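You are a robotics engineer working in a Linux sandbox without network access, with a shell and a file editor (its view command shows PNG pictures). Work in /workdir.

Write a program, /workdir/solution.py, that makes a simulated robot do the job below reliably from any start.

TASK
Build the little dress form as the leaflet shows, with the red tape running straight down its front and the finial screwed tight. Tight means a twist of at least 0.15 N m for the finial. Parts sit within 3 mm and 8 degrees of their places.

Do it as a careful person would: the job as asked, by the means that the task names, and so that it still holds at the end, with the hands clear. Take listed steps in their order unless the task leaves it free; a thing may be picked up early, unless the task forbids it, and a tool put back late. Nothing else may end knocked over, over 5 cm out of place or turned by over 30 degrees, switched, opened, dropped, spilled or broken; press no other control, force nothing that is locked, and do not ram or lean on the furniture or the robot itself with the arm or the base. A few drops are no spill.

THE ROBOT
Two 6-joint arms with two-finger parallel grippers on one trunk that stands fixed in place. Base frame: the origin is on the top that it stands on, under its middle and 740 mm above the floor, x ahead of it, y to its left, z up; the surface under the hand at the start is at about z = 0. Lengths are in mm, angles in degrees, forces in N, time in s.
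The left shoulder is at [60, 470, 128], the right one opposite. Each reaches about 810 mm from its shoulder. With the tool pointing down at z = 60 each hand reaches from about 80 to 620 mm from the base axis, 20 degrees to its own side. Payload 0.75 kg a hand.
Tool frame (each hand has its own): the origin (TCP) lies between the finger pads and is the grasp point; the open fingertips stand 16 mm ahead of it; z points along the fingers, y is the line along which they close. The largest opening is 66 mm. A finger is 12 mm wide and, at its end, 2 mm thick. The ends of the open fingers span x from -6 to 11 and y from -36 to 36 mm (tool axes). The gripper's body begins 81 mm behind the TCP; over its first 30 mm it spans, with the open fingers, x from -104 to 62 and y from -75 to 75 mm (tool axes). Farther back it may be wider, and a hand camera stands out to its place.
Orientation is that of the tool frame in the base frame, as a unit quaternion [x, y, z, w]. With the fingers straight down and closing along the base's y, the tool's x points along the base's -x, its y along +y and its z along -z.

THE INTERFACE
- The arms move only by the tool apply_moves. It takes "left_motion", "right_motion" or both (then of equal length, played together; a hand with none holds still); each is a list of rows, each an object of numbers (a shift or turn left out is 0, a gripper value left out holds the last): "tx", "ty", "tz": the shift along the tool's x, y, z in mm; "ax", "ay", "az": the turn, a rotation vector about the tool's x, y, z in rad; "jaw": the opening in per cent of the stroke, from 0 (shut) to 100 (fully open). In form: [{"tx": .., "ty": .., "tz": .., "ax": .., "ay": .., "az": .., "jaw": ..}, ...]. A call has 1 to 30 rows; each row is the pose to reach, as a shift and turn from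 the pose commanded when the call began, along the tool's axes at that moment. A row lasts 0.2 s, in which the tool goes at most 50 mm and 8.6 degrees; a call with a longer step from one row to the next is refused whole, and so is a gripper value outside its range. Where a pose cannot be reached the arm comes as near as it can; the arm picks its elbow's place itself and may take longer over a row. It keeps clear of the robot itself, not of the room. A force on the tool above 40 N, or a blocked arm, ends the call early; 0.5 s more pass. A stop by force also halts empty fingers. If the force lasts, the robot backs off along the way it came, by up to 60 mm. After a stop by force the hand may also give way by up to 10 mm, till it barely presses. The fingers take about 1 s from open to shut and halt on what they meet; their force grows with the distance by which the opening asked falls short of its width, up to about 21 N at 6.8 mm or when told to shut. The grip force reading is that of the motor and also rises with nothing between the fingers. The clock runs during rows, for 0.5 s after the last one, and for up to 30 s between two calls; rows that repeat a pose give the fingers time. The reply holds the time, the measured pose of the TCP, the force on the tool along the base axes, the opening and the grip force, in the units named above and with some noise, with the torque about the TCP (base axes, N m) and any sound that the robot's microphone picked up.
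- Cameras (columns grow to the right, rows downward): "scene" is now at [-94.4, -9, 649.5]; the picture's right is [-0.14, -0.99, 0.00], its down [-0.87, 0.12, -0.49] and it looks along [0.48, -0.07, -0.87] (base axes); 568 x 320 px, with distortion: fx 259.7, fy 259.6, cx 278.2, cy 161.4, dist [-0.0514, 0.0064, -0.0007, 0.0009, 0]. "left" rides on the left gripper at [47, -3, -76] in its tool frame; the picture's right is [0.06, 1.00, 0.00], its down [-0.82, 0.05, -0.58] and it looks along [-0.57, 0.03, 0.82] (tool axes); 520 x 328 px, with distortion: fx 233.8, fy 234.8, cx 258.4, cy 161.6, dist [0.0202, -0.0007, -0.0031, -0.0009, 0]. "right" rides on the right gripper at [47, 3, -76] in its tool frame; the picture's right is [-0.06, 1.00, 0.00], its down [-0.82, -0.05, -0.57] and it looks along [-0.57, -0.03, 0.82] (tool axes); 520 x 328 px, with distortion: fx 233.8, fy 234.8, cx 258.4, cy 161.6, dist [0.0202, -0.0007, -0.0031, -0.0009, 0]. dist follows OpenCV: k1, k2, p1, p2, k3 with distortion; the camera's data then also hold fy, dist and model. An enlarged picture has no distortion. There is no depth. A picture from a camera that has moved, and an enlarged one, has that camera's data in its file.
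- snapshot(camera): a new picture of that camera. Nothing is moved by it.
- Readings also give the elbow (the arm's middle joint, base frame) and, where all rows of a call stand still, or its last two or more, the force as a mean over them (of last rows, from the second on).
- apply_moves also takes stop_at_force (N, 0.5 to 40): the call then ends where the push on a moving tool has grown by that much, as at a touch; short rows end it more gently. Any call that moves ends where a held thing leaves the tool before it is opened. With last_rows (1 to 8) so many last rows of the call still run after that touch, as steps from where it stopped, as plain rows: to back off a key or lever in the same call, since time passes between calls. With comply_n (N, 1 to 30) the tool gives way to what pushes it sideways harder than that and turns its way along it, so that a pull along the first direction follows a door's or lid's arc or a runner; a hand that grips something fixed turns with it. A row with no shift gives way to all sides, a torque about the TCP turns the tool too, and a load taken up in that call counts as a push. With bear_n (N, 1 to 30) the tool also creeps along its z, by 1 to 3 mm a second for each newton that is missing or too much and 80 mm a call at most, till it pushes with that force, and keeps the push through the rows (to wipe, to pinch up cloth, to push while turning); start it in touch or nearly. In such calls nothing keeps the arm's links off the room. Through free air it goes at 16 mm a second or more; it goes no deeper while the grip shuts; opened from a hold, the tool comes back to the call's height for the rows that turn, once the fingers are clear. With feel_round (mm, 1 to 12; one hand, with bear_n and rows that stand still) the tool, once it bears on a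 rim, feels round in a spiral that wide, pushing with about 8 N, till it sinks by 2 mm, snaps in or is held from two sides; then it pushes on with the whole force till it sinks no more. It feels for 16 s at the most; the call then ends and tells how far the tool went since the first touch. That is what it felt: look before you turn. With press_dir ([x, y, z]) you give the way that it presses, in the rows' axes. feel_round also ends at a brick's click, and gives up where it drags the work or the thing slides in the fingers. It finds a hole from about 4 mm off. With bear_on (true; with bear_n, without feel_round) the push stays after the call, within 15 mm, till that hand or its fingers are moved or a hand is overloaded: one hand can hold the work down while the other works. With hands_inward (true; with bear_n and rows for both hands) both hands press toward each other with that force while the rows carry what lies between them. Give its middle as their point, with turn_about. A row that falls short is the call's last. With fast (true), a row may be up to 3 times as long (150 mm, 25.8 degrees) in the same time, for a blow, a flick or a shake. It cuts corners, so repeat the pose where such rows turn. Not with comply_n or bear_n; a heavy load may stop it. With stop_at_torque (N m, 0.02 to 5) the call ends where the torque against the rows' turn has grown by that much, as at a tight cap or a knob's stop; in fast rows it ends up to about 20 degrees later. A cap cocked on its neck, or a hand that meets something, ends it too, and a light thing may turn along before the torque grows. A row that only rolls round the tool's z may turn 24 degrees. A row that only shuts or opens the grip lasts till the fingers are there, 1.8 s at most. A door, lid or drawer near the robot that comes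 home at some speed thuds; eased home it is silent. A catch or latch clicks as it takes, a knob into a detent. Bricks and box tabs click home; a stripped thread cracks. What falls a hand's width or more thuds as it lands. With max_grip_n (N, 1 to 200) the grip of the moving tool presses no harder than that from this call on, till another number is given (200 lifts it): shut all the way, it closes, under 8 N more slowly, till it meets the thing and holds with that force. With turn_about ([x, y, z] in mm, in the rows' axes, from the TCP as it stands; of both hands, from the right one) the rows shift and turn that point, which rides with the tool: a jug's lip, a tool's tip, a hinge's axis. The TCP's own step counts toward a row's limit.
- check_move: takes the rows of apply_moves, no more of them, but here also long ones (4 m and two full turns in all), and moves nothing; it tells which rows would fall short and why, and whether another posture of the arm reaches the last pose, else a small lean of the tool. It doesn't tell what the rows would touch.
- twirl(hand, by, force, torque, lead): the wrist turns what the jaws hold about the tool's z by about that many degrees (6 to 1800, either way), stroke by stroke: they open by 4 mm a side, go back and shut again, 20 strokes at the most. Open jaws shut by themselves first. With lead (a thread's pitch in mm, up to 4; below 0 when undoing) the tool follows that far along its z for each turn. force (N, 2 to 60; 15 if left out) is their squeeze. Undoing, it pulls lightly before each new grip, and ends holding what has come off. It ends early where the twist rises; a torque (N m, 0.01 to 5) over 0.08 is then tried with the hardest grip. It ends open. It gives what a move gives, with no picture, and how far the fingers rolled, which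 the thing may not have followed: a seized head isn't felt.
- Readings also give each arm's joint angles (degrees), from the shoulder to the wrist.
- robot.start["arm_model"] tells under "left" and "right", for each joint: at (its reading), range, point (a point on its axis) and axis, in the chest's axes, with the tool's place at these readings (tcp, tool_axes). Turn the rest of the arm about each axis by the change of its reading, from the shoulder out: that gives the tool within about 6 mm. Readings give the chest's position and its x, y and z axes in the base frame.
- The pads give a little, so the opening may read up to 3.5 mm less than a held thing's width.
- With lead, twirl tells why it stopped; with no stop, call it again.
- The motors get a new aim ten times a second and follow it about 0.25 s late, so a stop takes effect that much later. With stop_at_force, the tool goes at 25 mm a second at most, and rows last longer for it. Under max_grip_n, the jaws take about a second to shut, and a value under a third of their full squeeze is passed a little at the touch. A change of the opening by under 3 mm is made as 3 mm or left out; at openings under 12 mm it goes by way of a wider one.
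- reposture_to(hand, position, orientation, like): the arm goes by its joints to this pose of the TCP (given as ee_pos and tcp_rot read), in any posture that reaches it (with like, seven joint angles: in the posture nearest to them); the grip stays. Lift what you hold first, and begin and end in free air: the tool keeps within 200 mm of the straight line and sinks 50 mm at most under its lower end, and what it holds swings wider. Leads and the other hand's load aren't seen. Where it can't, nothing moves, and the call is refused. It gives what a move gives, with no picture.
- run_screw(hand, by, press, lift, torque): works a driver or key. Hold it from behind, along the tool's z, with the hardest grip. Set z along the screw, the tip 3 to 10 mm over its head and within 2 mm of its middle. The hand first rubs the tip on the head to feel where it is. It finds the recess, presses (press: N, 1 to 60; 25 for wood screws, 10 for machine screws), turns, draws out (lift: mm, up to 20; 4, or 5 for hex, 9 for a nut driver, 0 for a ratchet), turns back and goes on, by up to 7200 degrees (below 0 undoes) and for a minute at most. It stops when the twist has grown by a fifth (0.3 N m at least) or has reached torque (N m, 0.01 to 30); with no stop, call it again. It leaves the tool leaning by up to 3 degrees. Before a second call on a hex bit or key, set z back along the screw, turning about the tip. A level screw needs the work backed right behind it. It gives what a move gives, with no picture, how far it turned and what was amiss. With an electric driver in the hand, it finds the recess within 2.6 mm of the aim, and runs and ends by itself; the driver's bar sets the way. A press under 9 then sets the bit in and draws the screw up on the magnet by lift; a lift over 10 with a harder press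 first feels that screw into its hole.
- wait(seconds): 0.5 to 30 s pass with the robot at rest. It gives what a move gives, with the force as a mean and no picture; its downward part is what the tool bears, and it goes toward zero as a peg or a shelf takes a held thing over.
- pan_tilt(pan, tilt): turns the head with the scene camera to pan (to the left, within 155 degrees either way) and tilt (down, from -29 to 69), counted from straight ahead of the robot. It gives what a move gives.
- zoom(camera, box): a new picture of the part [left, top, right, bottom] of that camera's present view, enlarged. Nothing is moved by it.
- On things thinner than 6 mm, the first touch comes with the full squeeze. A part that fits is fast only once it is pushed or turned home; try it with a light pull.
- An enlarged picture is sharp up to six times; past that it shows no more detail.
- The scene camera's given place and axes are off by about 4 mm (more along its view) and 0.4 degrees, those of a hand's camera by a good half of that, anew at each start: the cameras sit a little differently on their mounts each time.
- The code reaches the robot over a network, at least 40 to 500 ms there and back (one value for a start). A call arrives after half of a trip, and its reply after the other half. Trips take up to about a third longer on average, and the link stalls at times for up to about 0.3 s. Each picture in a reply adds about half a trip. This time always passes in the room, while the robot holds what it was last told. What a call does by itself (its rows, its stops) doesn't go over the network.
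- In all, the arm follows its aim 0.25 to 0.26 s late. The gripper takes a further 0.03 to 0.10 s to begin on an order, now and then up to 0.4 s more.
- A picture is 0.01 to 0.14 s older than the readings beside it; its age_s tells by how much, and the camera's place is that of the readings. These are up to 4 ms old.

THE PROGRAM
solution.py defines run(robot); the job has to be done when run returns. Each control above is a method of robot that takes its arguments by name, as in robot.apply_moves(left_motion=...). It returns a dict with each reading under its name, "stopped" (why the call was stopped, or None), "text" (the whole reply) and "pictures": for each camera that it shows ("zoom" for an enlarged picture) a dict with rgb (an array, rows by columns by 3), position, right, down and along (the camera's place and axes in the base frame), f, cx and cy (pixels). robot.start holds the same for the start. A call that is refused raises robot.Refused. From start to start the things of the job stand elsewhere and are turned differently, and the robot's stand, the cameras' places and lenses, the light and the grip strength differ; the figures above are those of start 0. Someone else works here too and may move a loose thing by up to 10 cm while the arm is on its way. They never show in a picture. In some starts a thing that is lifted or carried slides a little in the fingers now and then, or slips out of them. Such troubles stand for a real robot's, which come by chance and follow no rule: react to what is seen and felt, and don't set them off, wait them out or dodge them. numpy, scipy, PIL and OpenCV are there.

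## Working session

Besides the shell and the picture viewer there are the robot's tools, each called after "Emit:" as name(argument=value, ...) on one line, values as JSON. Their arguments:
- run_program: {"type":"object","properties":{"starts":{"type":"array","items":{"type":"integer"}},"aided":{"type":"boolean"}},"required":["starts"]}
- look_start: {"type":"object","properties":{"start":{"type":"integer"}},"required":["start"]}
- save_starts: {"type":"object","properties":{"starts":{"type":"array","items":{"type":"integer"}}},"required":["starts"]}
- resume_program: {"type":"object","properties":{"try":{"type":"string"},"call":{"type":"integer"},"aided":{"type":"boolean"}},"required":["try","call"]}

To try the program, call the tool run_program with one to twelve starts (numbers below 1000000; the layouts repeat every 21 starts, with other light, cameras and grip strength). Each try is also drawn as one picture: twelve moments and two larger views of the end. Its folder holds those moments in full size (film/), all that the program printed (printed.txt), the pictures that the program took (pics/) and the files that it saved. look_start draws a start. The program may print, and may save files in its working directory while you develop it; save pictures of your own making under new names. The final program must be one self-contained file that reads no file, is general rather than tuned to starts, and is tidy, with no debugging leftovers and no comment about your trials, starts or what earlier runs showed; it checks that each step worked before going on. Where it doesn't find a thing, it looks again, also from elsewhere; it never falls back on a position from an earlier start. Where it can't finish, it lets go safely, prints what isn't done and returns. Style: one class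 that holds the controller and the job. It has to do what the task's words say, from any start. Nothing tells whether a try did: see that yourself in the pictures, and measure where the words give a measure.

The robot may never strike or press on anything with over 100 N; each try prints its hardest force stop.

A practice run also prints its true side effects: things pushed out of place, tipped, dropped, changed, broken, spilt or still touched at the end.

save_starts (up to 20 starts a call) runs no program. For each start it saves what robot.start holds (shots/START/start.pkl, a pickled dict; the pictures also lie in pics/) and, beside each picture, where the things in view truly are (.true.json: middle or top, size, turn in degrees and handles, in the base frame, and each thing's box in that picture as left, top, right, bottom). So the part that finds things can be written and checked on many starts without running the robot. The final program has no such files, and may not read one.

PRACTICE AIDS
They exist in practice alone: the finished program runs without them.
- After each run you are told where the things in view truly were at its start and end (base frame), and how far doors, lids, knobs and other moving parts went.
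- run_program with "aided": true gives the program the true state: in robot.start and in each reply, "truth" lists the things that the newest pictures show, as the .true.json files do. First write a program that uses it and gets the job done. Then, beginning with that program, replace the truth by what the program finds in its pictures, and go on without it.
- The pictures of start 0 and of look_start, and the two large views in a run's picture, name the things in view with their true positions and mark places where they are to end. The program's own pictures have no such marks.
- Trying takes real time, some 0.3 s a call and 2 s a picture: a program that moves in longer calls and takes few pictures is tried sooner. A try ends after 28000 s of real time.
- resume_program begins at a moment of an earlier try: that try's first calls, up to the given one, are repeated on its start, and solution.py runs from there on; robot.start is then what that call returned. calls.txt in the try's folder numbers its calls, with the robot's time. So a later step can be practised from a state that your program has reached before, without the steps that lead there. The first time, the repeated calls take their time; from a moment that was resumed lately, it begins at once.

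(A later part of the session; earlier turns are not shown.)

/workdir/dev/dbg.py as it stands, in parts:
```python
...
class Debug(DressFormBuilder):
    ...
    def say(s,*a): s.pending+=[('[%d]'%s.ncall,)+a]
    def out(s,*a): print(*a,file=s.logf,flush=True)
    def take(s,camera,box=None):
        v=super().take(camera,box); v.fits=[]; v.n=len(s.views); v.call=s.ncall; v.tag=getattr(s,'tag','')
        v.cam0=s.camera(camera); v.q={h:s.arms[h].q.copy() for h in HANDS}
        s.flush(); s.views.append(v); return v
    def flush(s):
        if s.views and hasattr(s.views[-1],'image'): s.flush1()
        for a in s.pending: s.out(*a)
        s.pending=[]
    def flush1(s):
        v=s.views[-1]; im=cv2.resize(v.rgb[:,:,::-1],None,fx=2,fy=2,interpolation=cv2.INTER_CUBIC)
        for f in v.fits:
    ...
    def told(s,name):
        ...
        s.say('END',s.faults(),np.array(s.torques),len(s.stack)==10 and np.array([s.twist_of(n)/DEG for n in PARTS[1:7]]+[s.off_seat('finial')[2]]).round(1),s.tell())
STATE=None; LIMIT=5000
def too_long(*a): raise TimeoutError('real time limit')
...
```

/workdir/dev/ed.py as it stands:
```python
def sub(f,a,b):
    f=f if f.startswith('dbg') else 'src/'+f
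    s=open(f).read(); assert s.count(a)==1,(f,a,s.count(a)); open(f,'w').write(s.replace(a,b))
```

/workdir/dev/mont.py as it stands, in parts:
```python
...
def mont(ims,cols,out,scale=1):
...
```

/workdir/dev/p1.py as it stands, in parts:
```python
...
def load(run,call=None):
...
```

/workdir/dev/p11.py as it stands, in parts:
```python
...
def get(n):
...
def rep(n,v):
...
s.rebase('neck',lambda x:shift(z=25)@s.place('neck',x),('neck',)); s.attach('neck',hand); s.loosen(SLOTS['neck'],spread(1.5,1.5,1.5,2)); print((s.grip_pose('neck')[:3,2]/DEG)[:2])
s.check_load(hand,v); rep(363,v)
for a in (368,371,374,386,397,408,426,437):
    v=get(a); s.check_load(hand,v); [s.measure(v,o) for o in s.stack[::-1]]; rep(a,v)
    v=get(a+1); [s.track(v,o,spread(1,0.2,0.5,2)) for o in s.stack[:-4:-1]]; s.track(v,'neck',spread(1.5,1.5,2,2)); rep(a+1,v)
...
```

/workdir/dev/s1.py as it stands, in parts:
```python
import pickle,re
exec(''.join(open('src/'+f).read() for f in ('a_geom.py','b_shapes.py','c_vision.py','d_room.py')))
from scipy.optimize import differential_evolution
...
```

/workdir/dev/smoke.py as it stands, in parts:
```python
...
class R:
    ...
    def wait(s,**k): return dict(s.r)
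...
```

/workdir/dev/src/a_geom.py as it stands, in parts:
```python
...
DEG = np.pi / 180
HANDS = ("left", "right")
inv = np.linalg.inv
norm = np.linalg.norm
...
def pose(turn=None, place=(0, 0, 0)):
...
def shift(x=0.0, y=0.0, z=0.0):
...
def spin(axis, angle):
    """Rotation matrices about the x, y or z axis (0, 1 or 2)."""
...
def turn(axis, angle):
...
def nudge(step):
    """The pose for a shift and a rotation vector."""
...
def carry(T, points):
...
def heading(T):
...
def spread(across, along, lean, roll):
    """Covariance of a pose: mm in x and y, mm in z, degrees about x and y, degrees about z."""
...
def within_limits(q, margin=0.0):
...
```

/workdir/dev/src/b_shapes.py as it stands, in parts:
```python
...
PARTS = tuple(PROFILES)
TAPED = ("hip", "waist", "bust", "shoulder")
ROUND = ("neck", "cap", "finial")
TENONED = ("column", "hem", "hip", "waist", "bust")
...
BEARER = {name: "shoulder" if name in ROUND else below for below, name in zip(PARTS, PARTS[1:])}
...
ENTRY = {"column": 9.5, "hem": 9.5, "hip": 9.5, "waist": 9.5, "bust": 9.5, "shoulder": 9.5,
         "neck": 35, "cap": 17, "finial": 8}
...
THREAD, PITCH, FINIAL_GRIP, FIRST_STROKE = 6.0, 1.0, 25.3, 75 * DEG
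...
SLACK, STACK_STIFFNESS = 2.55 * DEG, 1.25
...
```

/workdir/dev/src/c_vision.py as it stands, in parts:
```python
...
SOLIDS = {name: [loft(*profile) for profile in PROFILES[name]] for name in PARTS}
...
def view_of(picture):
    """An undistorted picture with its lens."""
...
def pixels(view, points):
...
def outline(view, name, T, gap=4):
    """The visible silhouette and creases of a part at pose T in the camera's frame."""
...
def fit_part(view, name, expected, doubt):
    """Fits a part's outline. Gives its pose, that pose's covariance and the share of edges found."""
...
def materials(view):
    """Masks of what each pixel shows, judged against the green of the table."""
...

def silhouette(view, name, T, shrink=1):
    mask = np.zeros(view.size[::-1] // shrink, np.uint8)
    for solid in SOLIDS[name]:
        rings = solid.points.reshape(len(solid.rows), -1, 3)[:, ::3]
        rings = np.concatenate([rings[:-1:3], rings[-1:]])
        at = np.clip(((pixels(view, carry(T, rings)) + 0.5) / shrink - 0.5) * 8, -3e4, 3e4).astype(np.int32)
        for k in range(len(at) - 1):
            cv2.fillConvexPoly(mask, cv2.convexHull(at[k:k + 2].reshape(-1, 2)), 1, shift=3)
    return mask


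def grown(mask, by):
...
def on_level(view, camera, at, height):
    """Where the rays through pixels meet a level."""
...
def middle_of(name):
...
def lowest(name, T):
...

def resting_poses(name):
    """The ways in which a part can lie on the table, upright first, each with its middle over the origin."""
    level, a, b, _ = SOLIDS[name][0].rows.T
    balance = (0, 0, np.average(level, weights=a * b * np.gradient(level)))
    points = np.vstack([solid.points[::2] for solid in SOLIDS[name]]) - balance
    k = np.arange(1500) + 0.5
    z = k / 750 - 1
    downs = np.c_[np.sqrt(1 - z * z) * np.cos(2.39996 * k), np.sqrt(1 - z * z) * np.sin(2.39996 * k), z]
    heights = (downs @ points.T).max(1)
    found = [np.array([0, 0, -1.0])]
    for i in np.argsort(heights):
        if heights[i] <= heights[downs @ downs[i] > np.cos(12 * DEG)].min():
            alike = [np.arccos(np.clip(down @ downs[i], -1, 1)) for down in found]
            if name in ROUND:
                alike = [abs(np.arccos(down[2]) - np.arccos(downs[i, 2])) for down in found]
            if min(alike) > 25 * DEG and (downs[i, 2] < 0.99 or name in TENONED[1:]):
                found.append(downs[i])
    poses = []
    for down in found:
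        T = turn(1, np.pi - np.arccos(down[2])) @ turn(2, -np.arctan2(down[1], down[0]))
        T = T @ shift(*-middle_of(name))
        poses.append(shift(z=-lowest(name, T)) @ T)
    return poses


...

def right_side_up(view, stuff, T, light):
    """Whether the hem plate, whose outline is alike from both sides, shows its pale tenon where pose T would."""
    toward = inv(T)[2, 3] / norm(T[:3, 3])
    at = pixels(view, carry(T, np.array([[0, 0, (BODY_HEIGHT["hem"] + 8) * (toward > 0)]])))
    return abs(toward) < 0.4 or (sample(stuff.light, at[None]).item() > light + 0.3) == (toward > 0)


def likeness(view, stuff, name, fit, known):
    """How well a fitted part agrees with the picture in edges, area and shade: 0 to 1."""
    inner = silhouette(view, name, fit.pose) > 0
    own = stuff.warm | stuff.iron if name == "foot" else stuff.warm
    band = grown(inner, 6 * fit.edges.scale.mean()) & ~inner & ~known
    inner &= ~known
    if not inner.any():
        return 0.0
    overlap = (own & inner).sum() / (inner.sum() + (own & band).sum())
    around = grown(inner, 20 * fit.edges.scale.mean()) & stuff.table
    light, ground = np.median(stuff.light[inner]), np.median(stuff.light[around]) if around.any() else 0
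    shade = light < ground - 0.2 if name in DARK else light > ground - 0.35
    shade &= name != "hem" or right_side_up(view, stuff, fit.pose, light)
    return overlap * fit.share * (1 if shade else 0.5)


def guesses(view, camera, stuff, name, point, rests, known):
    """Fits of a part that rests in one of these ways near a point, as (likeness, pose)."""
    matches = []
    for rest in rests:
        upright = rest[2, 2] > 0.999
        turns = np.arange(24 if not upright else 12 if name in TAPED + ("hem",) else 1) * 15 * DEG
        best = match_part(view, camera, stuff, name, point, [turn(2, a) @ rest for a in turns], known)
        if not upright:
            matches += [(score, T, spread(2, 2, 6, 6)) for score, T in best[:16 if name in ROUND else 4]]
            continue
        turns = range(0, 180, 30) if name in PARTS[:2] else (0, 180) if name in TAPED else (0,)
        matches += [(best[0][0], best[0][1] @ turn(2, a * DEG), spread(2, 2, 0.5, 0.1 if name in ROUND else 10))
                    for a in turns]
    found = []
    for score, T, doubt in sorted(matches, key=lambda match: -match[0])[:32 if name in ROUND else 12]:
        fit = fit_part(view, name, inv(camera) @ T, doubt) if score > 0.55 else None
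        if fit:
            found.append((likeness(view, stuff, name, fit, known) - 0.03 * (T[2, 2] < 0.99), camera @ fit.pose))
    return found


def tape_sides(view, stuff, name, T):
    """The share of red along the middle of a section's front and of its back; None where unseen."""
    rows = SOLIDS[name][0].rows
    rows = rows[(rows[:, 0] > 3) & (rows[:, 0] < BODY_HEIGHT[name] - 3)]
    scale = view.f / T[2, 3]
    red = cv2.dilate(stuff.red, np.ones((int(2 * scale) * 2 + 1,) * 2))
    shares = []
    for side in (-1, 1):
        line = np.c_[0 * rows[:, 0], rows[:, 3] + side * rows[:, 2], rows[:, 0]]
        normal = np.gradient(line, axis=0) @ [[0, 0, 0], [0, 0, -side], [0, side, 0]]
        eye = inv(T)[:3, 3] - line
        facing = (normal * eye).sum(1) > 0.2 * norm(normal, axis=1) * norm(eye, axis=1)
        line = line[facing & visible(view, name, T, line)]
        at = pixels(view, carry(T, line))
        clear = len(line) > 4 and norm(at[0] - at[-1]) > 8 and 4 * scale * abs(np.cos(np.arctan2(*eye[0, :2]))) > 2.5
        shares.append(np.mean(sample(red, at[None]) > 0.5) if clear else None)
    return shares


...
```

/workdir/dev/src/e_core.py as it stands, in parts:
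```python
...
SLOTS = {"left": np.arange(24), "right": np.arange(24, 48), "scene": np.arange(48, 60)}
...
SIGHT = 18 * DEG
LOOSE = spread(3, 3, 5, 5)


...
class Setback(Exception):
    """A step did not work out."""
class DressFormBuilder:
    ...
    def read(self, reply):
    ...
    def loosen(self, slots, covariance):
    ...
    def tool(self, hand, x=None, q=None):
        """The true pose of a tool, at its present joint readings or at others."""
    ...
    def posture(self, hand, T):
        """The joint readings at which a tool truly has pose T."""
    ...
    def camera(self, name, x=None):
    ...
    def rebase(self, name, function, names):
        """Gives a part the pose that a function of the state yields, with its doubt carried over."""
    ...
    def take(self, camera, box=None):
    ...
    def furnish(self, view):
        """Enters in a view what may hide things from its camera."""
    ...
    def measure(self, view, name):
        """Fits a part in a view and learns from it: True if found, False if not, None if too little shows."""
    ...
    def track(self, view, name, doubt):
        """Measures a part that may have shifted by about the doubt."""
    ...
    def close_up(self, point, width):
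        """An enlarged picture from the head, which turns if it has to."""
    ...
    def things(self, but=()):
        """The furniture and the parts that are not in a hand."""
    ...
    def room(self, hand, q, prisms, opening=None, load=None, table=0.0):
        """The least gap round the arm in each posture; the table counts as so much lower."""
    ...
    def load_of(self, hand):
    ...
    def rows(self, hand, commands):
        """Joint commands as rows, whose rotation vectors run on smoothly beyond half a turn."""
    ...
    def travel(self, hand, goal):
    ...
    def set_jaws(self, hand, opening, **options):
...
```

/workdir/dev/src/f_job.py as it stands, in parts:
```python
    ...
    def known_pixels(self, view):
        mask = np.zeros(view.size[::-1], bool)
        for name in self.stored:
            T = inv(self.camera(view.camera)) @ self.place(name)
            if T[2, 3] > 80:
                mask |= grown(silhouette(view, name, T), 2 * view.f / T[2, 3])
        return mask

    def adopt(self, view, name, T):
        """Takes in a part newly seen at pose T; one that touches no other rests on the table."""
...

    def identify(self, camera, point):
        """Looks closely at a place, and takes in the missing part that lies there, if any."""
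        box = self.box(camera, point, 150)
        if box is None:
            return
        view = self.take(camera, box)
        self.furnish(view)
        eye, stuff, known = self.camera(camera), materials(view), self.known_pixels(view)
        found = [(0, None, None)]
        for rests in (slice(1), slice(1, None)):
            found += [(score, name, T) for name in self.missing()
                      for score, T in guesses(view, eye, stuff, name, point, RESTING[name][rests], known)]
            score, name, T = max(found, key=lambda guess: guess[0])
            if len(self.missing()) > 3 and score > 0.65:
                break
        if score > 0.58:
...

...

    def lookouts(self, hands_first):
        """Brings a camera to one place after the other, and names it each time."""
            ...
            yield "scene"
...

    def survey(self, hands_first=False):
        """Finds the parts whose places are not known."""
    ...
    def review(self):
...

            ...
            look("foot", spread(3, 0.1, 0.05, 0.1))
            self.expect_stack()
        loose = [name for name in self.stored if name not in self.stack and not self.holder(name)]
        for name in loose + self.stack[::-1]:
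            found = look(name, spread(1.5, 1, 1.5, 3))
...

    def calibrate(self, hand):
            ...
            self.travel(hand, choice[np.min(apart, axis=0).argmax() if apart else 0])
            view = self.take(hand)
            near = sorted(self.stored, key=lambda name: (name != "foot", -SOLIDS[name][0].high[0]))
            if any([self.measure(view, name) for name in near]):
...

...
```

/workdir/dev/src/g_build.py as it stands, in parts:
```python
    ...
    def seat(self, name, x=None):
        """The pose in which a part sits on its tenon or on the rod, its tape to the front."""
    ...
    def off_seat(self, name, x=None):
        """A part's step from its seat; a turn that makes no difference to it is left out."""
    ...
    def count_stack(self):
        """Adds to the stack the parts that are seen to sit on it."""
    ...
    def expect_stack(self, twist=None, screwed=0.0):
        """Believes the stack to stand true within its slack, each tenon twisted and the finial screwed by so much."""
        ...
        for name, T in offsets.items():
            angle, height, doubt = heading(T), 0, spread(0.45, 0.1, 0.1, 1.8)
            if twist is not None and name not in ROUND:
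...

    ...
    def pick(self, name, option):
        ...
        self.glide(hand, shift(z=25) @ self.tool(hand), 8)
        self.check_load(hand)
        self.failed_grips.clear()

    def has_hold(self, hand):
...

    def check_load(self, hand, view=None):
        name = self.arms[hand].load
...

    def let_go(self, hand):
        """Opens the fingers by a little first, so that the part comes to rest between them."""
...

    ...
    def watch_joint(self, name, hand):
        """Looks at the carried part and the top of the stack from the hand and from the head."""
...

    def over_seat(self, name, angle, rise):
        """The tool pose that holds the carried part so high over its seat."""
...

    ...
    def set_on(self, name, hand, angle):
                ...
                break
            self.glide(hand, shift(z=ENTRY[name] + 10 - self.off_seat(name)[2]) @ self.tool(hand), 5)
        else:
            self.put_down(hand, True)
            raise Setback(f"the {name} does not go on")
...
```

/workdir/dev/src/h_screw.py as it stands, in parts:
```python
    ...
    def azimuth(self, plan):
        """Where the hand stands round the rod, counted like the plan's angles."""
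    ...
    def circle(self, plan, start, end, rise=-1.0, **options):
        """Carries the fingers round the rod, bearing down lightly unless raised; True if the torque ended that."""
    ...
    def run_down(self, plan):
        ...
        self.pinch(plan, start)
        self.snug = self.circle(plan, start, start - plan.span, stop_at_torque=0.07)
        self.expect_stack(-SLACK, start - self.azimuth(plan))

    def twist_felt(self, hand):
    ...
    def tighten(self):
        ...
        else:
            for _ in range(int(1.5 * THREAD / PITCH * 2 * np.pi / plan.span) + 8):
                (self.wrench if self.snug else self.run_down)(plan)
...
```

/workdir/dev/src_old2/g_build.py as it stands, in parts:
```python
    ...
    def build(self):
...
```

View /workdir/pics/t.png

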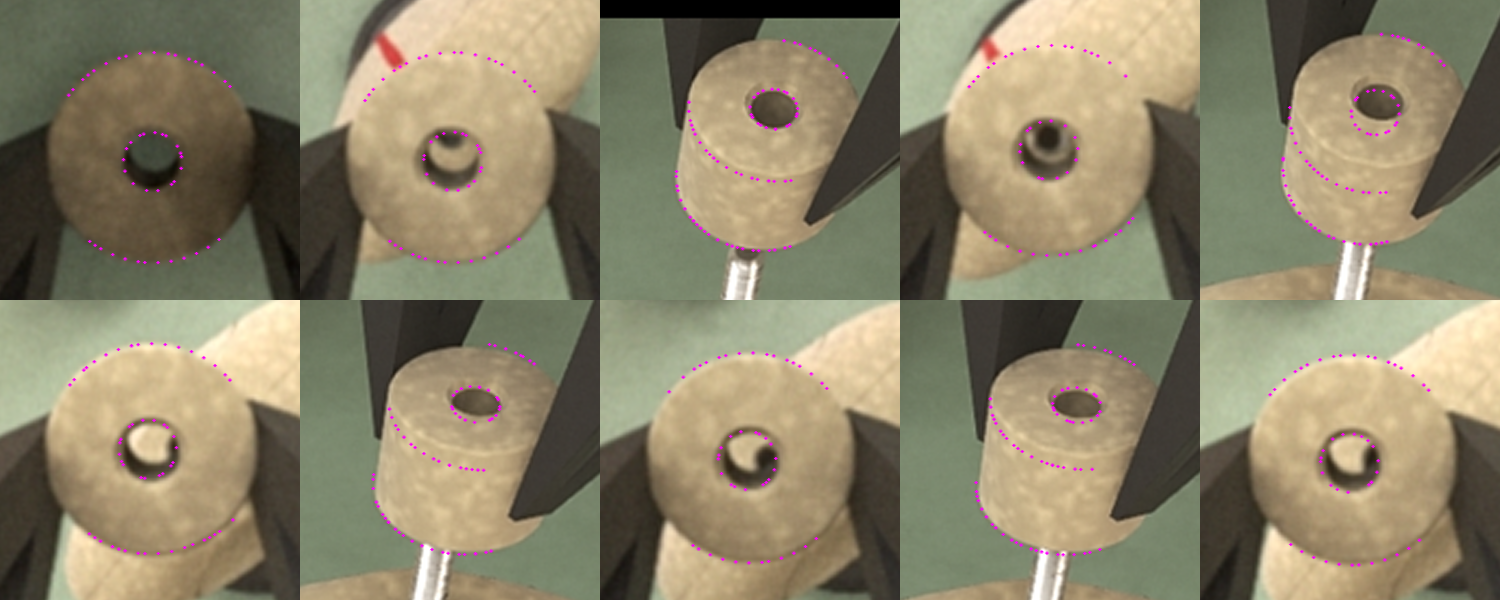

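```bash
cd /workdir/dev; python3 - <<'E'
from ed import sub
import re
def cut(f,a,b,new):
    p='src/'+f; s=open(p).read(); i=s.index(a); j=s.index(b,i); open(p,'w').write(s[:i]+new+s[j:])
# ---- vision
sub('c_vision.py','''def silhouette(view, name, T, shrink=1):
    mask = np.zeros(view.size[::-1] // shrink, np.uint8)
    for solid in SOLIDS[name]:''','''def silhouette(view, solids, T, shrink=1):
    mask = np.zeros(view.size[::-1] // shrink, np.uint8)
    for solid in solids:''')
cut('c_vision.py','def resting_poses(name):','def right_side_up','''def directions(count):
    """Unit vectors spread evenly over the sphere."""
    k = np.arange(count) + 0.5
    z = 2 * k / count - 1
    return np.c_[np.sqrt(1 - z * z) * np.cos(2.39996 * k), np.sqrt(1 - z * z) * np.sin(2.39996 * k), z]


def laid(name, down):
    """A part on the table with this direction of it downward and its middle over the origin."""
    T = turn(1, np.pi - np.arccos(down[2])) @ turn(2, -np.arctan2(down[1], down[0])) @ shift(*-middle_of(name))
    return shift(z=-lowest(name, T)) @ T


def resting_poses(name):
    """The ways in which a part can lie on the table by itself, upright first."""
    level, a, b, _ = SOLIDS[name][0].rows.T
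    balance = (0, 0, np.average(level, weights=a * b * np.gradient(level)))
    points = np.vstack([solid.points[::2] for solid in SOLIDS[name]]) - balance
    downs = directions(1500)
    heights = (downs @ points.T).max(1)
    found = [np.array([0, 0, -1.0])]
    for i in np.argsort(heights):
        if heights[i] <= heights[downs @ downs[i] > np.cos(12 * DEG)].min():
            alike = [np.arccos(np.clip(down @ downs[i], -1, 1)) for down in found]
            if name in ROUND:
                alike = [abs(np.arccos(down[2]) - np.arccos(downs[i, 2])) for down in found]
            if min(alike) > 25 * DEG and (downs[i, 2] < 0.99 or name in TENONED[1:]):
                found.append(downs[i])
    return [laid(name, down) for down in found]


def leaning_poses(name):
    """The ways in which a part can lie when something props it up."""
    return [laid(name, down) for down in directions(9 if name in ROUND else 40)]


def perched_poses(name):
    """The ways in which a part can lie on the tenon or rod, seen from its seat: level or tipped."""
    tips = [pose()] + [turn(2, way) @ shift(aside, 0, -2) @ turn(1, tilt * DEG) @ turn(2, -way)
                       for way in np.arange(8) * 45 * DEG for aside, tilt in ((0, 15), (18, 25), (5, 50))]
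    return [shift(z=ENTRY[name]) @ tip @ turn(2, angle * DEG)
            for tip in tips for angle in range(0, 1 if name in ROUND else 180, 30)]


RESTING = {name: resting_poses(name) for name in PARTS[1:]} | {"foot": [pose()]}


def match_part(view, camera, stuff, name, poses, known):
    """The poses, each shifted to where its silhouette covers the part's colour best, as (score, pose), best first."""
    shrink, size = 3, tuple(view.size // 3)
    own = (stuff.warm | stuff.iron if name == "foot" else stuff.warm) & ~known
    own, hidden = (cv2.resize(mask[:size[1] * 3, :size[0] * 3].astype(np.float32), size,
                              interpolation=cv2.INTER_AREA) for mask in (own, known))
    scale = view.f / norm(poses[0][:3, 3] - camera[:3, 3]) / shrink
    slack = int(14 * scale) + 1
    covered, own = (np.pad(mask, slack) for mask in (own + 0.6 * hidden, own))
    found = []
    for T in poses:
        middle = carry(T, middle_of(name))
        at = pixels(view, carry(inv(camera), middle))
        inner = silhouette(view, SOLIDS[name], inv(camera) @ T, shrink)
        band = grown(inner, 6 * scale) & (inner == 0)
        overlap = cv2.matchTemplate(covered, inner.astype(np.float32), cv2.TM_CCORR)
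        overlap /= inner.sum() + 1 + cv2.matchTemplate(own, band.astype(np.float32), cv2.TM_CCORR)
        _, score, _, best = cv2.minMaxLoc(overlap)
        moved = on_level(view, camera, [at, at + shrink * (np.array(best) - slack)], middle[2])
        found.append((score, shift(*moved[1] - moved[0]) @ T))
    return sorted(found, key=lambda entry: -entry[0])


''')
sub('c_vision.py','''    inner = silhouette(view, name, fit.pose) > 0
    own = stuff.warm | stuff.iron if name == "foot" else stuff.warm
    band = grown(inner, 6 * fit.edges.scale.mean()) & ~inner & ~known
    inner &= ~known
    if not inner.any():
        return 0.0''','''    whole = silhouette(view, SOLIDS[name], fit.pose) > 0
    own = stuff.warm | stuff.iron if name == "foot" else stuff.warm
    inner, band = whole & ~known, grown(whole, 6 * fit.edges.scale.mean()) & ~whole & ~known
    if inner.sum() <= 0.12 * whole.sum():
        return 0.0''')
cut('c_vision.py','def guesses(','def tape_sides','''def best_fit(view, camera, stuff, name, starts, known):
    """Fits a part from each pose with its doubt, and gives the likeliest outcome; upright ones are preferred."""
    best = Record(score=0.0, name=name, pose=None, view=view)
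    for T, doubt in starts:
        fit = fit_part(view, name, inv(camera) @ T, doubt)
        score = likeness(view, stuff, name, fit, known) - 0.03 * (T[2, 2] < 0.99) if fit else 0
        if score > best.score:
            best.score, best.pose = score, camera @ fit.pose
    return best


def fit_on_table(view, camera, stuff, name, point, rests, known):
    """The best fit of a part that lies in one of these ways near a point."""
    matches, at = [], pixels(view, carry(inv(camera), point))
    for rest in rests:
        upright = rest[2, 2] > 0.999
        spot = shift(*on_level(view, camera, at, carry(rest, middle_of(name))[2])[:2])
        turns = np.arange(24 if not upright else 12 if name in TAPED + ("hem",) else 1) * 15 * DEG
        best = match_part(view, camera, stuff, name, [spot @ turn(2, a) @ rest for a in turns], known)
        if not upright:
            matches += [(score, T, spread(2, 2, 7, 7)) for score, T in best[:16 if name in ROUND else 4]]
            continue
        turns = range(0, 180, 30) if name in PARTS[:2] else (0, 180) if name in TAPED else (0,)
        matches += [(best[0][0], best[0][1] @ turn(2, a * DEG), spread(2, 2, 0.5, 0.1 if name in ROUND else 10))
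                    for a in turns]
    matches = sorted(matches, key=lambda match: -match[0])[:(32 if name in ROUND else 11) + len(rests)]
    return best_fit(view, camera, stuff, name, [(T, doubt) for score, T, doubt in matches if score > 0.55], known)


def fit_on_seat(view, camera, stuff, name, seat, known):
    """The best fit of a part that sits on its seat or lies over it."""
    starts = [(seat @ turn(2, angle) @ shift(z=share * ENTRY[name]), spread(1.5, 1.5, 2.5, 2.5))
              for angle in (0, np.pi)[:1 + (name in TAPED)] for share in (0, 0.5, 1)]
    matches = match_part(view, camera, stuff, name, [seat @ T for T in perched_poses(name)], known)
    starts += [(T, spread(2, 3, 8, 8)) for score, T in matches[:40] if score > 0.62]
    return best_fit(view, camera, stuff, name, starts, known)


''')
# ---- finding
sub('f_job.py','''        mask = np.zeros(view.size[::-1], bool)
        for name in self.stored:''','''        """Where the known parts show in a view; of the foot only the tenon counts, as a part may lie on it."""
        mask = np.zeros(view.size[::-1], bool)
        for name in self.stored:''')
sub('f_job.py','silhouette(view, name, T), 2 * view.f','silhouette(view, SOLIDS[name][name == "foot":], T), 2 * view.f')
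cut('f_job.py','    def identify(','    def lookouts','''    def inspect(self, camera, point):
        """An enlarged picture of a place with the camera's pose and what the pixels show; None if out of view."""
        box = self.box(camera, point, 150)
        if box:
            view = self.take(camera, box)
            self.furnish(view)
            return view, self.camera(camera), materials(view)

    def identify(self, camera, point):
        """Looks closely at a place, and takes in the missing part that lies there, if any."""
        sight, missing = self.inspect(camera, point), self.missing()
        if not sight:
            return
        known, found = self.known_pixels(sight[0]), []
        for ways in (lambda name: RESTING[name][:1], lambda name: RESTING[name][1:], leaning_poses):
            found += [fit_on_table(*sight, name, point, ways(name), known) for name in missing]
            best = max(found, key=lambda guess: guess.score)
            if len(missing) > 3 and (best.score > 0.65 or len(found) > len(missing)):
                break
            if len(found) > len(missing) and not 0.25 < best.score < 0.75:
                break
        if best.score > 0.58:
            self.adopt(best.view, best.name, best.pose)

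    def seek_on_stack(self, camera):
        """Looks for the parts that come next on the stack; where one is found, those under it must be seated."""
        self.count_stack()
        found = []
        for name in PARTS[len(self.stack):] if self.stack else ():
            sight = name not in self.stored and self.inspect(camera, carry(self.seat(name), middle_of(name)))
            if not sight:
                break
            found.append(fit_on_seat(*sight, name, self.seat(name), self.known_pixels(sight[0])))
            self.rebase(name, lambda x: self.seat(name, x), (BEARER[name],))
            self.loosen(SLOTS[name], SEATED)
        if found:
            best = max(found, key=lambda guess: guess.score)
            for guess in found:
                if best.score < 0.6 or PARTS.index(guess.name) >= PARTS.index(best.name):
                    del self.stored[guess.name]
            if best.score >= 0.6:
                self.adopt(best.view, best.name, best.pose)
                self.count_stack()

''')
sub('f_job.py','''            self.expect_stack()
        loose =''','''            self.expect_stack()
            self.seek_on_stack("scene")
        loose =''')
sub('e_core.py','LOOSE = spread(3, 3, 5, 5)\n','LOOSE, SEATED = spread(3, 3, 5, 5), spread(0.45, 0.1, 0.1, 1.8)\n')
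sub('g_build.py','heading(T), 0, spread(0.45, 0.1, 0.1, 1.8)','heading(T), 0, SEATED')
# ---- carried part
cut('g_build.py','    def check_load(','    def let_go','''    def check_load(self, hand, views):
        """Measures the carried part; only if no view shows it where it was, it is taken to have slid."""
        name = self.arms[hand].load
        self.loosen(SLOTS[name], spread(0.2, 0.3, 0.3, 0.3))
        seen = [self.measure(view, name) for view in views]
        if False in seen:
            self.loosen(SLOTS[name], spread(1.5, 1.5, 1.5, 2) if any(seen) else 2 * LOOSE)
            seen = [self.measure(view, name) for view in (views[::-1] if seen[-1] else views)]
        if not (self.has_hold(hand) and any(seen)):
            raise Setback(f"the {name} is not seen in the hand")

''')
sub('g_build.py','        self.check_load(hand)\n','        self.check_load(hand, [self.take(hand)])\n')
cut('g_build.py','        view = self.take(hand)\n        self.check_load(hand, view)','    def over_seat','''        near, far = self.take(hand), self.close_up(self.seat(name)[:3, 3] + [0, 0, ENTRY[name]], 110)
        self.check_load(hand, [near, far])
        seen = [self.measure(near, other) for other in self.stack[::-1]]
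        seen += [self.track(far, other, spread(1, 0.2, 0.5, 2)) for other in self.stack[:-4:-1]]
        if not any(seen):
            raise Setback("the stack is not where it was")

''')
sub('g_build.py','''@ self.tool(hand), 5)
        else:''','''@ self.tool(hand), 5)
            self.loosen(SLOTS[name], spread(0.5, 0.5, 1.5, 1))
        else:''')
sub('h_screw.py','''        self.snug = self.circle(plan, start, start - plan.span, stop_at_torque=0.07)
        self.expect_stack(-SLACK, start - self.azimuth(plan))
''','''        stopped = self.circle(plan, start, start - plan.span, stop_at_torque=0.07)
        self.expect_stack(-SLACK, start - self.azimuth(plan))
        self.snug = stopped and self.off_seat("finial")[2] < 1.5
''')
sub('h_screw.py','int(1.5 * THREAD / PITCH','int(2.5 * THREAD / PITCH')
E
cat > e23.py <<'E'
class Done(Exception): pass
def work(s):
    rng=np.random.default_rng(int(abs(s.robot.start['left_ee_pos'][0])*10)); dropped=s.__dict__.setdefault('dropped',set()); plain=s.set_on; survey=s.survey; lost=[0]
    def set_on(name,hand,angle):
        if name in dropped: return plain(name,hand,angle)
        dropped.add(name)
        for k in range(50):
            r=rng.choice([3,8,14,22,32,50]); T=shift(*r*spin(2,rng.uniform(0,7))[0])@s.over_seat(name,angle+rng.normal(0,5+r)*DEG,ENTRY[name]+rng.uniform(12,30)); q=s.posture(hand,T)
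            if within_limits(q,3*DEG) and s.room(hand,q,s.things(),load=s.load_of(hand))>5: break
        s.travel(hand,q); s.set_jaws(hand,66); s.robot.wait(seconds=2); s.take('scene'); s.arms[hand].width=999
        s.say('===== DROP',name,r,s.told(name)); raise Setback('test drop')
    def look(**k):
        try: survey(**k); lost[0]=0
        except Setback:
            lost[0]+=1
            if lost[0]>1: raise Done
            raise
    def tighten(): raise Done
    s.set_on,s.tighten,s.survey=set_on,tighten,look
    try: s.build()
    except Done: s.say('DONE',s.stack); print('done',len(s.stack))
E
cat > p12.py <<'E'
"""p12.py RUN view mode(seat|table) name [x y]: offline fit in a saved view"""
from p1 import *
from mont import mont
def view_at(run,n):
    v=pickle.load(open(f'../runs/{run}/views.pkl','rb'))[n]; S=pickle.load(open(f'../runs/{run}/states.pkl','rb'))
    s=load(run,max(c for c in S if c<v.call))
    w=view_of(dict(rgb=cv2.imdecode(v.jpg,1)[:,:,::-1].copy(),f=v.f,cx=v.centre[0],cy=v.centre[1])); w.camera=v.camera
    for h in HANDS:
        s.arms[h].q=v.q[h]
        if s.arms[h].load: del s.stored[s.arms[h].load]; s.arms[h].load=None
    if v.camera=='scene': s.head=v.cam0@inv(nudge(s.x[48:54]+s.x[54:60]))
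    return s,w
if __name__=='__main__':
  ims=[]
  for arg in sys.argv[1:]:
    run,n,mode,name,*xy=arg.split(':'); s,v=view_at(run,int(n)); s.stored.pop(name,None); s.furnish(v); sight=v,s.camera(v.camera),materials(v); known=s.known_pixels(v); t=time.time()
    res=[fit_on_seat(*sight,name,s.seat(name),known)] if mode=='seat' else [fit_on_table(*sight,name,np.array([*map(float,xy),18]),w,known) for w in (RESTING[name][:1],RESTING[name][1:],leaning_poses(name))]
    print(arg,[(round(r.score,2),r.pose is not None and (carry(r.pose,middle_of(name)).round(),round(np.degrees(np.arccos(r.pose[2,2]))))) for r in res],round(time.time()-t,1))
    b=max(res,key=lambda r:r.score); im=np.ascontiguousarray(v.rgb[:,:,::-1])
    if b.pose is not None:
        for p in outline(v,name,inv(sight[1])@b.pose).at: cv2.circle(im,tuple(int(x) for x in p*16),12,(255,0,255),-1,cv2.LINE_AA,4)
    ims.append(im)
  mont(ims,min(3,len(ims)),'../pics/t.png',0.9)
E
python3 p12.py 052_start120:60:seat:hip 052_start113:70:seat:waist 052_start120:67:table:hip:244:68; cat mk.sh smoke.py | head -30
```

```text
052_start120:60:seat:hip [(0.0, False)] 1.0
052_start113:70:seat:waist [(0.0, False)] 1.1
052_start120:67:table:hip:244:68 [(0.0, False), (0.0, False), (0.0, False)] 2.3
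#!/bin/bash
cd /workdir/dev; cat src/[a-y]_*.py "$@" > ../solution.py; python3 -m py_compile ../solution.py && rm -rf ../__pycache__
"""stand-in for the robot (play model, still pictures): catches plain errors"""
import pickle,sys,os,json,glob,numpy as np,cv2,runpy
from scipy.spatial.transform import Rotation as Rot
st=int(sys.argv[1]); S=pickle.load(open(f'/workdir/shots/{st}/start.pkl','rb'))
G=runpy.run_path('/workdir/solution.py'); globals().update({k:G[k] for k in 'forward backward nudge between droop play pose quaternion_matrix DEG norm ROW_KEYS'.split()})
tr=[]
for f in glob.glob(f'/workdir/shots/{st}/pics/*.true.json'): tr+=json.load(open(f)).get('things',[])
S['truth']=tr; rng=np.random.default_rng(st)
class R:
    start=S; Refused=KeyError
    def __init__(s):
        s.r=dict(S); s.sh={}; s.q={}; s.c={}; s.aim={}
        for h in('left','right'):
            s.sh[h]=np.add(S['chest position'],S['arm_model'][h]['point'][1]); s.q[h]=backward(s.sh[h],pose(quaternion_matrix(S[h+'_tcp_rot']),S[h+'_ee_pos']))
            s.c[h]=forward(s.sh[h],s.q[h]-droop(s.q[h])); s.aim[h]=s.c[h].copy()
    def apply_moves(s,**k):
        for h in('left','right'):
            c0=s.c[h]
            for w in k.get(h+'_motion',[]):
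                c=c0@nudge(np.array([w.get(x,0) for x in ROW_KEYS])); d=between(s.c[h],c); assert norm(d[:3])<50 and norm(d[3:])<8.6*DEG,d; s.c[h]=c
                n=c@nudge(rng.normal(0,[.3]*3+[.13*DEG]*3)); d=between(s.aim[h],n)
                if norm(d[:3])>.8: s.aim[h][:3,3]=n[:3,3]
                if norm(d[3:])>.5*DEG: s.aim[h]=n
                a=backward(s.sh[h],s.aim[h])
                for _ in range(2): q=s.q[h]; g=droop(a); s.q[h]=np.clip(q,a+g-play(a),a+g+play(a))
                T=forward(s.sh[h],s.q[h]); s.r[h+'_ee_pos']=T[:3,3].round(1); s.r[h+'_tcp_rot']=Rot.from_matrix(T[:3,:3]).as_quat().round(3)
        return dict(s.r)
    def pan_tilt(s,**k): return dict(s.r)
```

```bash
cd /workdir/dev; python3 - <<'E'
from p12 import *
s,v=view_at('052_start120',60); name='hip'; print(s.stack,list(s.stored)); s.furnish(v); sight=v,s.camera(v.camera),materials(v); known=s.known_pixels(v)
print(known.mean(),sight[2].warm.mean())
T=inv(sight[1])@s.seat(name); print(len(outline(v,name,T).points))
f=fit_part(v,name,T,spread(1.5,1.5,2.5,2.5)); print(f and f.share, f and likeness(v,sight[2],name,f,known))
E
```

```text
['foot', 'column', 'hem'] ['waist', 'neck', 'column', 'cap', 'finial', 'hem', 'bust', 'shoulder', 'foot']
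0.1463971919290035 0.0
186
0.8905066977285964 0.0
```

```bash
cd /workdir/dev; sed -i 's/cv2.imdecode(v.jpg,1)\[:,:,::-1\].copy()/cv2.imdecode(v.jpg,1)/' p12.py; python3 p12.py 052_start120:60:seat:hip 052_start113:70:seat:waist 052_start120:67:table:hip:244:68; python3 - <<'E'
s=open('p11.py').read()
s=s.replace("s.check_load(hand,v); rep(363,v)","s.check_load(hand,[v]); rep(363,v)")
i=s.index("    v=get(a); s.check"); j=s.index("from mont")
s=s[:i]+"    v=get(a); w=get(a+1); s.take=lambda h:v; s.close_up=lambda *a:w; s.watch_joint('neck',hand); rep(a,v); rep(a+1,w)\n"+s[j:]
open('p11.py','w').write(s)
E
python3 p11.py | head -10
```

```text
052_start120:60:seat:hip [(0.87, (array([173.,  48., 115.]), 0))] 4.6
052_start113:70:seat:waist [(0.0, False)] 1.1
052_start120:67:table:hip:244:68 [(0.22, (array([228.,  67.,  26.]), 0)), (0.54, (array([212.,  60.,  41.]), 160)), (0.48, (array([215.,  61.,  40.]), 159))] 8.3
[19.75 -0.31]
363 right axis in hand [20.5  0.2] [ 1.3  0.2 20.6] sd [1.4 1.4] off [ 290.1 -154.5 -223.4    0.4    0.8    0. ] [(0.86, 42)]
368 right axis in hand [22.1 -1.7] [ 1.3  0.9 19.9] sd [0.6 0.8] off [ 0.3  0.9 50.   3.3  0.6 -0. ] [(0.64, 27)]
369 scene axis in hand [22.1 -1.7] [ 1.3  0.9 19.9] sd [0.6 0.8] off [ 0.3  0.9 50.   3.3  0.6 -0. ] [(0.91, 56)]
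371 right axis in hand [22.3 -2.3] [ 1.2  0.9 19.5] sd [0.5 0.6] off [-0.6  0.5 39.1  0.8  0.9  0. ] [(0.58, 26)]
372 scene axis in hand [22.3 -2.3] [ 1.2  0.9 19.5] sd [0.5 0.6] off [-0.6  0.5 39.1  0.8  0.9  0. ] [(0.9, 53)]
374 right axis in hand [22.2 -2.6] [ 1.2  0.8 19.1] sd [0.5 0.6] off [  1.7  -3.   39.7 -10.4   2.   -0.5] [(0.9, 44)]
375 scene axis in hand [22.2 -2.6] [ 1.2  0.8 19.1] sd [0.5 0.6] off [  1.7  -3.   39.7 -10.4   2.   -0.5] [(0.91, 48)]
386 right axis in hand [22.2 -2.6] [ 1.3  0.7 19. ] sd [0.4 0.6] off [-0.4 -1.9 41.2 -9.6  1.4 -0.4] [(0.87, 43)]
387 scene axis in hand [22.2 -2.6] [ 1.3  0.7 19. ] sd [0.4 0.6] off [-0.4 -1.9 41.2 -9.6  1.4 -0.4] [(0.86, 43)]
```

```bash
cd /workdir/dev; ./mk.sh dbg.py e23.py; sed -i 's/LIMIT=5000/LIMIT=7000/' ../solution.py
```

```text
(no output)
```

Emit:
run_program(starts=[200,201,202,203], aided=true)

```text
start 200: the program ran to its end; ended at 315 s after 149 calls; force stops 0; side effects: df column is still touched; picture: runs/053_start200/film.png
truly, at the start (base frame, mm): turned column middle [278.0, -23.0, 32.0], turned -168.0 degrees; hem plate middle [188.0, -204.0, 14.0], turned -120.0 degrees; hip section middle [19.0, 303.0, 30.0], turned 2.0 degrees; waist section middle [213.0, -89.0, 26.0], turned 175.0 degrees; bust section middle [365.0, 94.0, 25.0], turned -61.0 degrees; shoulder section middle [370.0, -90.0, 33.0], turned 28.0 degrees; neck piece middle [88.0, -235.0, 9.0], turned -133.0 degrees; neck cap middle [112.0, 354.0, 5.0], turned 48.0 degrees; finial middle [309.0, 379.0, 15.0], turned 21.0 degrees; leaflet middle [443.0, 417.0, 133.0], turned -90.0 degrees; iron foot middle [180.0, 100.0, 17.0], turned -90.0 degrees
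truly, at the end (base frame, mm): turned column middle [180.0, 100.0, 78.0], turned -91.0 degrees; hem plate middle [188.0, -204.0, 14.0], turned -120.0 degrees; hip section middle [19.0, 303.0, 30.0], turned 2.0 degrees; waist section middle [213.0, -89.0, 26.0], turned 175.0 degrees; bust section middle [365.0, 94.0, 25.0], turned -61.0 degrees; shoulder section middle [370.0, -90.0, 33.0], turned 28.0 degrees; neck piece middle [88.0, -235.0, 9.0], turned -133.0 degrees; neck cap middle [112.0, 354.0, 5.0], turned 48.0 degrees; finial middle [309.0, 379.0, 15.0], turned 21.0 degrees; iron foot middle [180.0, 100.0, 17.0], turned -90.0 degrees; leaflet middle [443.0, 417.0, 133.0], turned -90.0 degrees
enexpr>
    colours = sum(sample(view.image, line + k * along) for k in (-1.5, 0, 1.5)) / 3
                         ^^^^^^^^^^
AttributeError: 'types.SimpleNamespace' object has no attribute 'image'

start 201: the program ran to its end; ended at 360 s after 188 calls; force stops 0; side effects: df column is still touched; picture: runs/053_start201/film.png
truly, at the start (base frame, mm): turned column middle [137.0, 330.0, 32.0], turned -140.0 degrees; hem plate middle [174.0, -370.0, 14.0], turned -1.0 degrees; hip section middle [134.0, 186.0, 30.0], turned -16.0 degrees; waist section middle [65.0, -285.0, 26.0], turned -147.0 degrees; bust section middle [202.0, 96.0, 25.0], turned 162.0 degrees; shoulder section middle [236.0, -223.0, 33.0], turned -134.0 degrees; neck piece middle [66.0, -128.0, 9.0], turned 13.0 degrees; neck cap middle [10.0, 113.0, 5.0], turned -137.0 degrees; finial middle [43.0, 290.0, 15.0], turned -40.0 degrees; leaflet middle [489.0, 156.0, 133.0], turned -89.0 degrees
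truly, at the end (base frame, mm): turned column middle [182.0, -49.0, 76.0], turned 91.0 degrees; hem plate middle [174.0, -370.0, 14.0], turned -1.0 degrees; hip section middle [134.0, 186.0, 30.0], turned -16.0 degrees; waist section middle [65.0, -285.0, 26.0], turned -147.0 degrees; bust section middle [202.0, 96.0, 25.0], turned 162.0 degrees; shoulder section middle [236.0, -223.0, 33.0], turned -134.0 degrees; neck piece middle [66.0, -128.0, 9.0], turned 13.0 degrees; neck cap middle [10.0, 113.0, 5.0], turned -137.0 degrees; finial middle [43.0, 290.0, 15.0], turned -40.0 degrees; iron foot middle [180.0, -50.0, 17.0], turned -90.0 degrees; leaflet middle [489.0, 156.0, 133.0], turned -89.0 degrees
enexpr>
    colours = sum(sample(view.image, line + k * along) for k in (-1.5, 0, 1.5)) / 3
                         ^^^^^^^^^^
AttributeError: 'types.SimpleNamespace' object has no attribute 'image'

start 202: the program ran to its end; ended at 586 s after 322 calls; force stops 0; side effects: df hem is still touched; picture: runs/053_start202/film.png
truly, at the start (base frame, mm): turned column middle [260.0, 275.0, 32.0], turned 3.0 degrees; hem plate middle [259.0, -257.0, 14.0], turned -80.0 degrees; hip section middle [63.0, 290.0, 30.0], turned 84.0 degrees; waist section middle [109.0, -318.0, 26.0], turned -100.0 degrees; bust section middle [287.0, 143.0, 25.0], turned -63.0 degrees; shoulder section middle [243.0, -427.0, 33.0], turned 95.0 degrees; neck piece middle [374.0, -54.0, 9.0], turned -148.0 degrees; neck cap middle [247.0, 390.0, 5.0], turned 32.0 degrees; finial middle [111.0, 121.0, 15.0], turned 37.0 degrees; leaflet middle [498.0, 211.0, 133.0], turned -88.0 degrees
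truly, at the end (base frame, mm): turned column middle [180.0, -50.0, 54.0], turned -90.0 degrees; hem plate middle [181.0, -51.0, 111.0], turned -91.0 degrees; hip section middle [63.0, 290.0, 30.0], turned 84.0 degrees; waist section middle [109.0, -318.0, 26.0], turned -100.0 degrees; bust section middle [287.0, 143.0, 25.0], turned -63.0 degrees; shoulder section middle [243.0, -427.0, 33.0], turned 95.0 degrees; neck piece middle [374.0, -54.0, 9.0], turned -148.0 degrees; neck cap middle [247.0, 390.0, 5.0], turned 32.0 degrees; finial middle [111.0, 121.0, 15.0], turned 37.0 degrees; iron foot middle [180.0, -50.0, 17.0], turned -90.0 degrees; leaflet middle [498.0, 211.0, 133.0], turned -88.0 degrees
enexpr>
    colours = sum(sample(view.image, line + k * along) for k in (-1.5, 0, 1.5)) / 3
                         ^^^^^^^^^^
AttributeError: 'types.SimpleNamespace' object has no attribute 'image'

start 203: the program ran to its end; ended at 269 s after 149 calls; force stops 0; side effects: df column is still touched; picture: runs/053_start203/film.png
truly, at the start (base frame, mm): turned column middle [31.0, 308.0, 32.0], turned -26.0 degrees; hem plate middle [255.0, -285.0, 14.0], turned 138.0 degrees; hip section middle [43.0, 167.0, 30.0], turned 37.0 degrees; waist section middle [18.0, -229.0, 26.0], turned 21.0 degrees; bust section middle [326.0, -149.0, 25.0], turned -179.0 degrees; shoulder section middle [364.0, -294.0, 33.0], turned -83.0 degrees; neck piece middle [64.0, -81.0, 9.0], turned 53.0 degrees; neck cap middle [236.0, 140.0, 5.0], turned -170.0 degrees; finial middle [181.0, 285.0, 15.0], turned 78.0 degrees; iron foot middle [180.0, -50.0, 17.0], turned -90.0 degrees; leaflet middle [469.0, 173.0, 133.0], turned -99.0 degrees
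truly, at the end (base frame, mm): turned column middle [179.0, -51.0, 77.0], turned -94.0 degrees; hem plate middle [255.0, -285.0, 14.0], turned 138.0 degrees; hip section middle [43.0, 167.0, 30.0], turned 37.0 degrees; waist section middle [18.0, -229.0, 26.0], turned 21.0 degrees; bust section middle [328.0, -150.0, 25.0], turned -177.0 degrees; shoulder section middle [364.0, -294.0, 33.0], turned -83.0 degrees; neck piece middle [64.0, -81.0, 9.0], turned 53.0 degrees; neck cap middle [236.0, 140.0, 5.0], turned -170.0 degrees; finial middle [181.0, 285.0, 15.0], turned 78.0 degrees; iron foot middle [180.0, -50.0, 17.0], turned -90.0 degrees; leaflet middle [469.0, 173.0, 133.0], turned -99.0 degrees
enexpr>
    colours = sum(sample(view.image, line + k * along) for k in (-1.5, 0, 1.5)) / 3
                         ^^^^^^^^^^
AttributeError: 'types.SimpleNamespace' object has no attribute 'image'
```

```bash
cd /workdir/dev; cat > drops.sh <<'E'
#!/bin/bash
for d in /workdir/runs/$1_start${2:-*}; do echo "= ${d##*_}"; awk '/DROP/{f=1} f' $d/log.txt | grep -E 'DROP|adopt|SETBACK|STOP|REFUSED|PUT|Error|DONE' | grep -v 'test drop' | sed "s/ \['.*//; s/\.0\b//g; s/  */ /g; s/===== //; s/\(adopt.*\]\) (.*/\1/" | cut -c1-90 | uniq -f1 | head -${3:-26}; done
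E
chmod +x drops.sh; ./drops.sh 053
```

```text
= start200
[78] DROP column 32 ([334, 3, 17], 162, 91)
[94] adopt column [330.5 4. 16.4 161.6 90.4]
[108] PUT column True
[130] adopt column [ 78.5 -119.3 31.5 -179.5 0. ]
AttributeError: 'types.SimpleNamespace' object has no attribute 'image'
= start201
[111] DROP column 32 ([22, 209, 17], 123, 91)
[127] adopt column [ 19.1 207.2 16.7 -55.1 92.2]
[144] PUT column True
[168] adopt column [280.4 178.8 31.5 -10.9 0. ]
AttributeError: 'types.SimpleNamespace' object has no attribute 'image'
= start202
[75] DROP column 3 ([180, -50, 54], -90, 0)
[89] adopt column [177.5 -47.8 55.9 -90. 0.3]
[109] DROP hem 3 ([179, -52, 92], 90, 14)
[113] adopt hem [202.7 -53.8 36.1 -94.2 9.7]
[283] SETBACK not found: column
[302] adopt hem [183.1 -52.6 86.7 -90.5 12.9]
AttributeError: 'types.SimpleNamespace' object has no attribute 'image'
= start203
[80] DROP column 3 ([242, -166, 17], 17, 91)
[96] adopt column [ 243.2 -162.9 16.6 17.4 91.2]
[110] PUT column True
[130] adopt column [157.5 86.3 31.5 -5. 0. ]
AttributeError: 'types.SimpleNamespace' object has no attribute 'image'
```

```bash
cd /workdir/dev; grep -E '^ *\[(109|11[0-4]|12[0-6])\]' ../runs/053_start202/log.txt | grep -E 'hem|column|foot' | cut -c1-150; grep -E 'seek' ../runs/053_start202/log.txt | cut -c1-100 | head -8; python3 - <<'E'
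from ed import sub
sub('dbg.py',"        s.flush(); s.views.append(v); return v","        s.views.append(v); s.pending.append(v); s.flush(11); return v")
sub('dbg.py','''    def flush(s):
        if s.views and hasattr(s.views[-1],'image'): s.flush1()
        for a in s.pending: s.out(*a)
        s.pending=[]
    def flush1(s):
        v=s.views[-1]; im=''','''    def flush(s,keep=-1):
        while s.pending and sum(not isinstance(a,tuple) for a in s.pending)>keep:
            a=s.pending.pop(0); s.out(*a) if isinstance(a,tuple) else s.flush1(a)
    def flush1(s,v):
        im=''')
E
n=$(grep -E '^\[113\] seek' ../runs/053_start202/log.txt | grep -o 'v[0-9]*' | tr -d v); python3 p12.py 053_start202:$n:seat:hem; python3 mont.py 2 1 ../pics/t.png <(cat) 2>/dev/null </dev/null; python3 - <<E
import cv2,numpy as np
a=cv2.imread('/workdir/pics/t.png'); b=cv2.imread('/workdir/runs/053_start202/v%03d.jpg'%$n); cv2.imwrite('/workdir/pics/t.png',np.hstack([a,cv2.resize(b,a.shape[1::-1])]))
E
```

```text
   [109] v 50 scene hem 
[109] ===== DROP hem 3 ([179.0, -52.0, 92.0], 90.0, 14)
   [112] v 51 scene recover foot:0.67/213/0
   [113] v 52 scene recover hem:0.97/185/0
[113] adopt hem [202.7 -53.8  36.1 -94.2   9.7] ([179.0, -52.0, 92.0], 90.0, 14)
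[113] seek v52 hem:0.94/1.0 hem:0.94/1.0 hem:0.93/1.0 hem:0.93/1.0
   [121] v 60 scene recover hem:0.42/52/inf hem:0.57/66/9
[121] TRACK hem scene True [-1.3  3.   1.7  0.7 -1.6  1.3] v60
   [122] v 61 scene recover column:0.29/57/inf column:0.34/73/inf
[122] TRACK column scene False  v61
   [123] v 62 scene recover foot:0.66/184/0
[126] seek v64 column:0.46/0.9 column:0.46/0.9 column:0.46/0.9 column:0.46/0.9
[89] seek v44 column:0.81/1.0 column:0.77/1.0 column:0.77/1.0 column:0.77/1.0
[113] seek v52 hem:0.94/1.0 hem:0.94/1.0 hem:0.93/1.0 hem:0.93/1.0
[126] seek v64 column:0.46/0.9 column:0.46/0.9 column:0.46/0.9 column:0.46/0.9
[136] seek v73 column:0.36/0.9 column:0.36/0.9 column:0.36/0.9 column:0.36/0.9
[146] seek v82 column:0.47/0.9 column:0.47/0.9 column:0.47/0.9 column:0.47/0.9
[155] seek v90 column:0.44/0.9 column:0.42/0.9 column:0.41/0.9 column:0.41/0.9
[172] seek v105 column:0.19/1.0 column:0.11/1.0 column:0.00/1.0
[180] seek v112 column:0.18/1.0 column:0.18/0.9 column:0.17/1.0 column:0.16/0.9
053_start202:52:seat:hem [(0.93, (array([180., -49.,  83.]), 12))] 3.9
```

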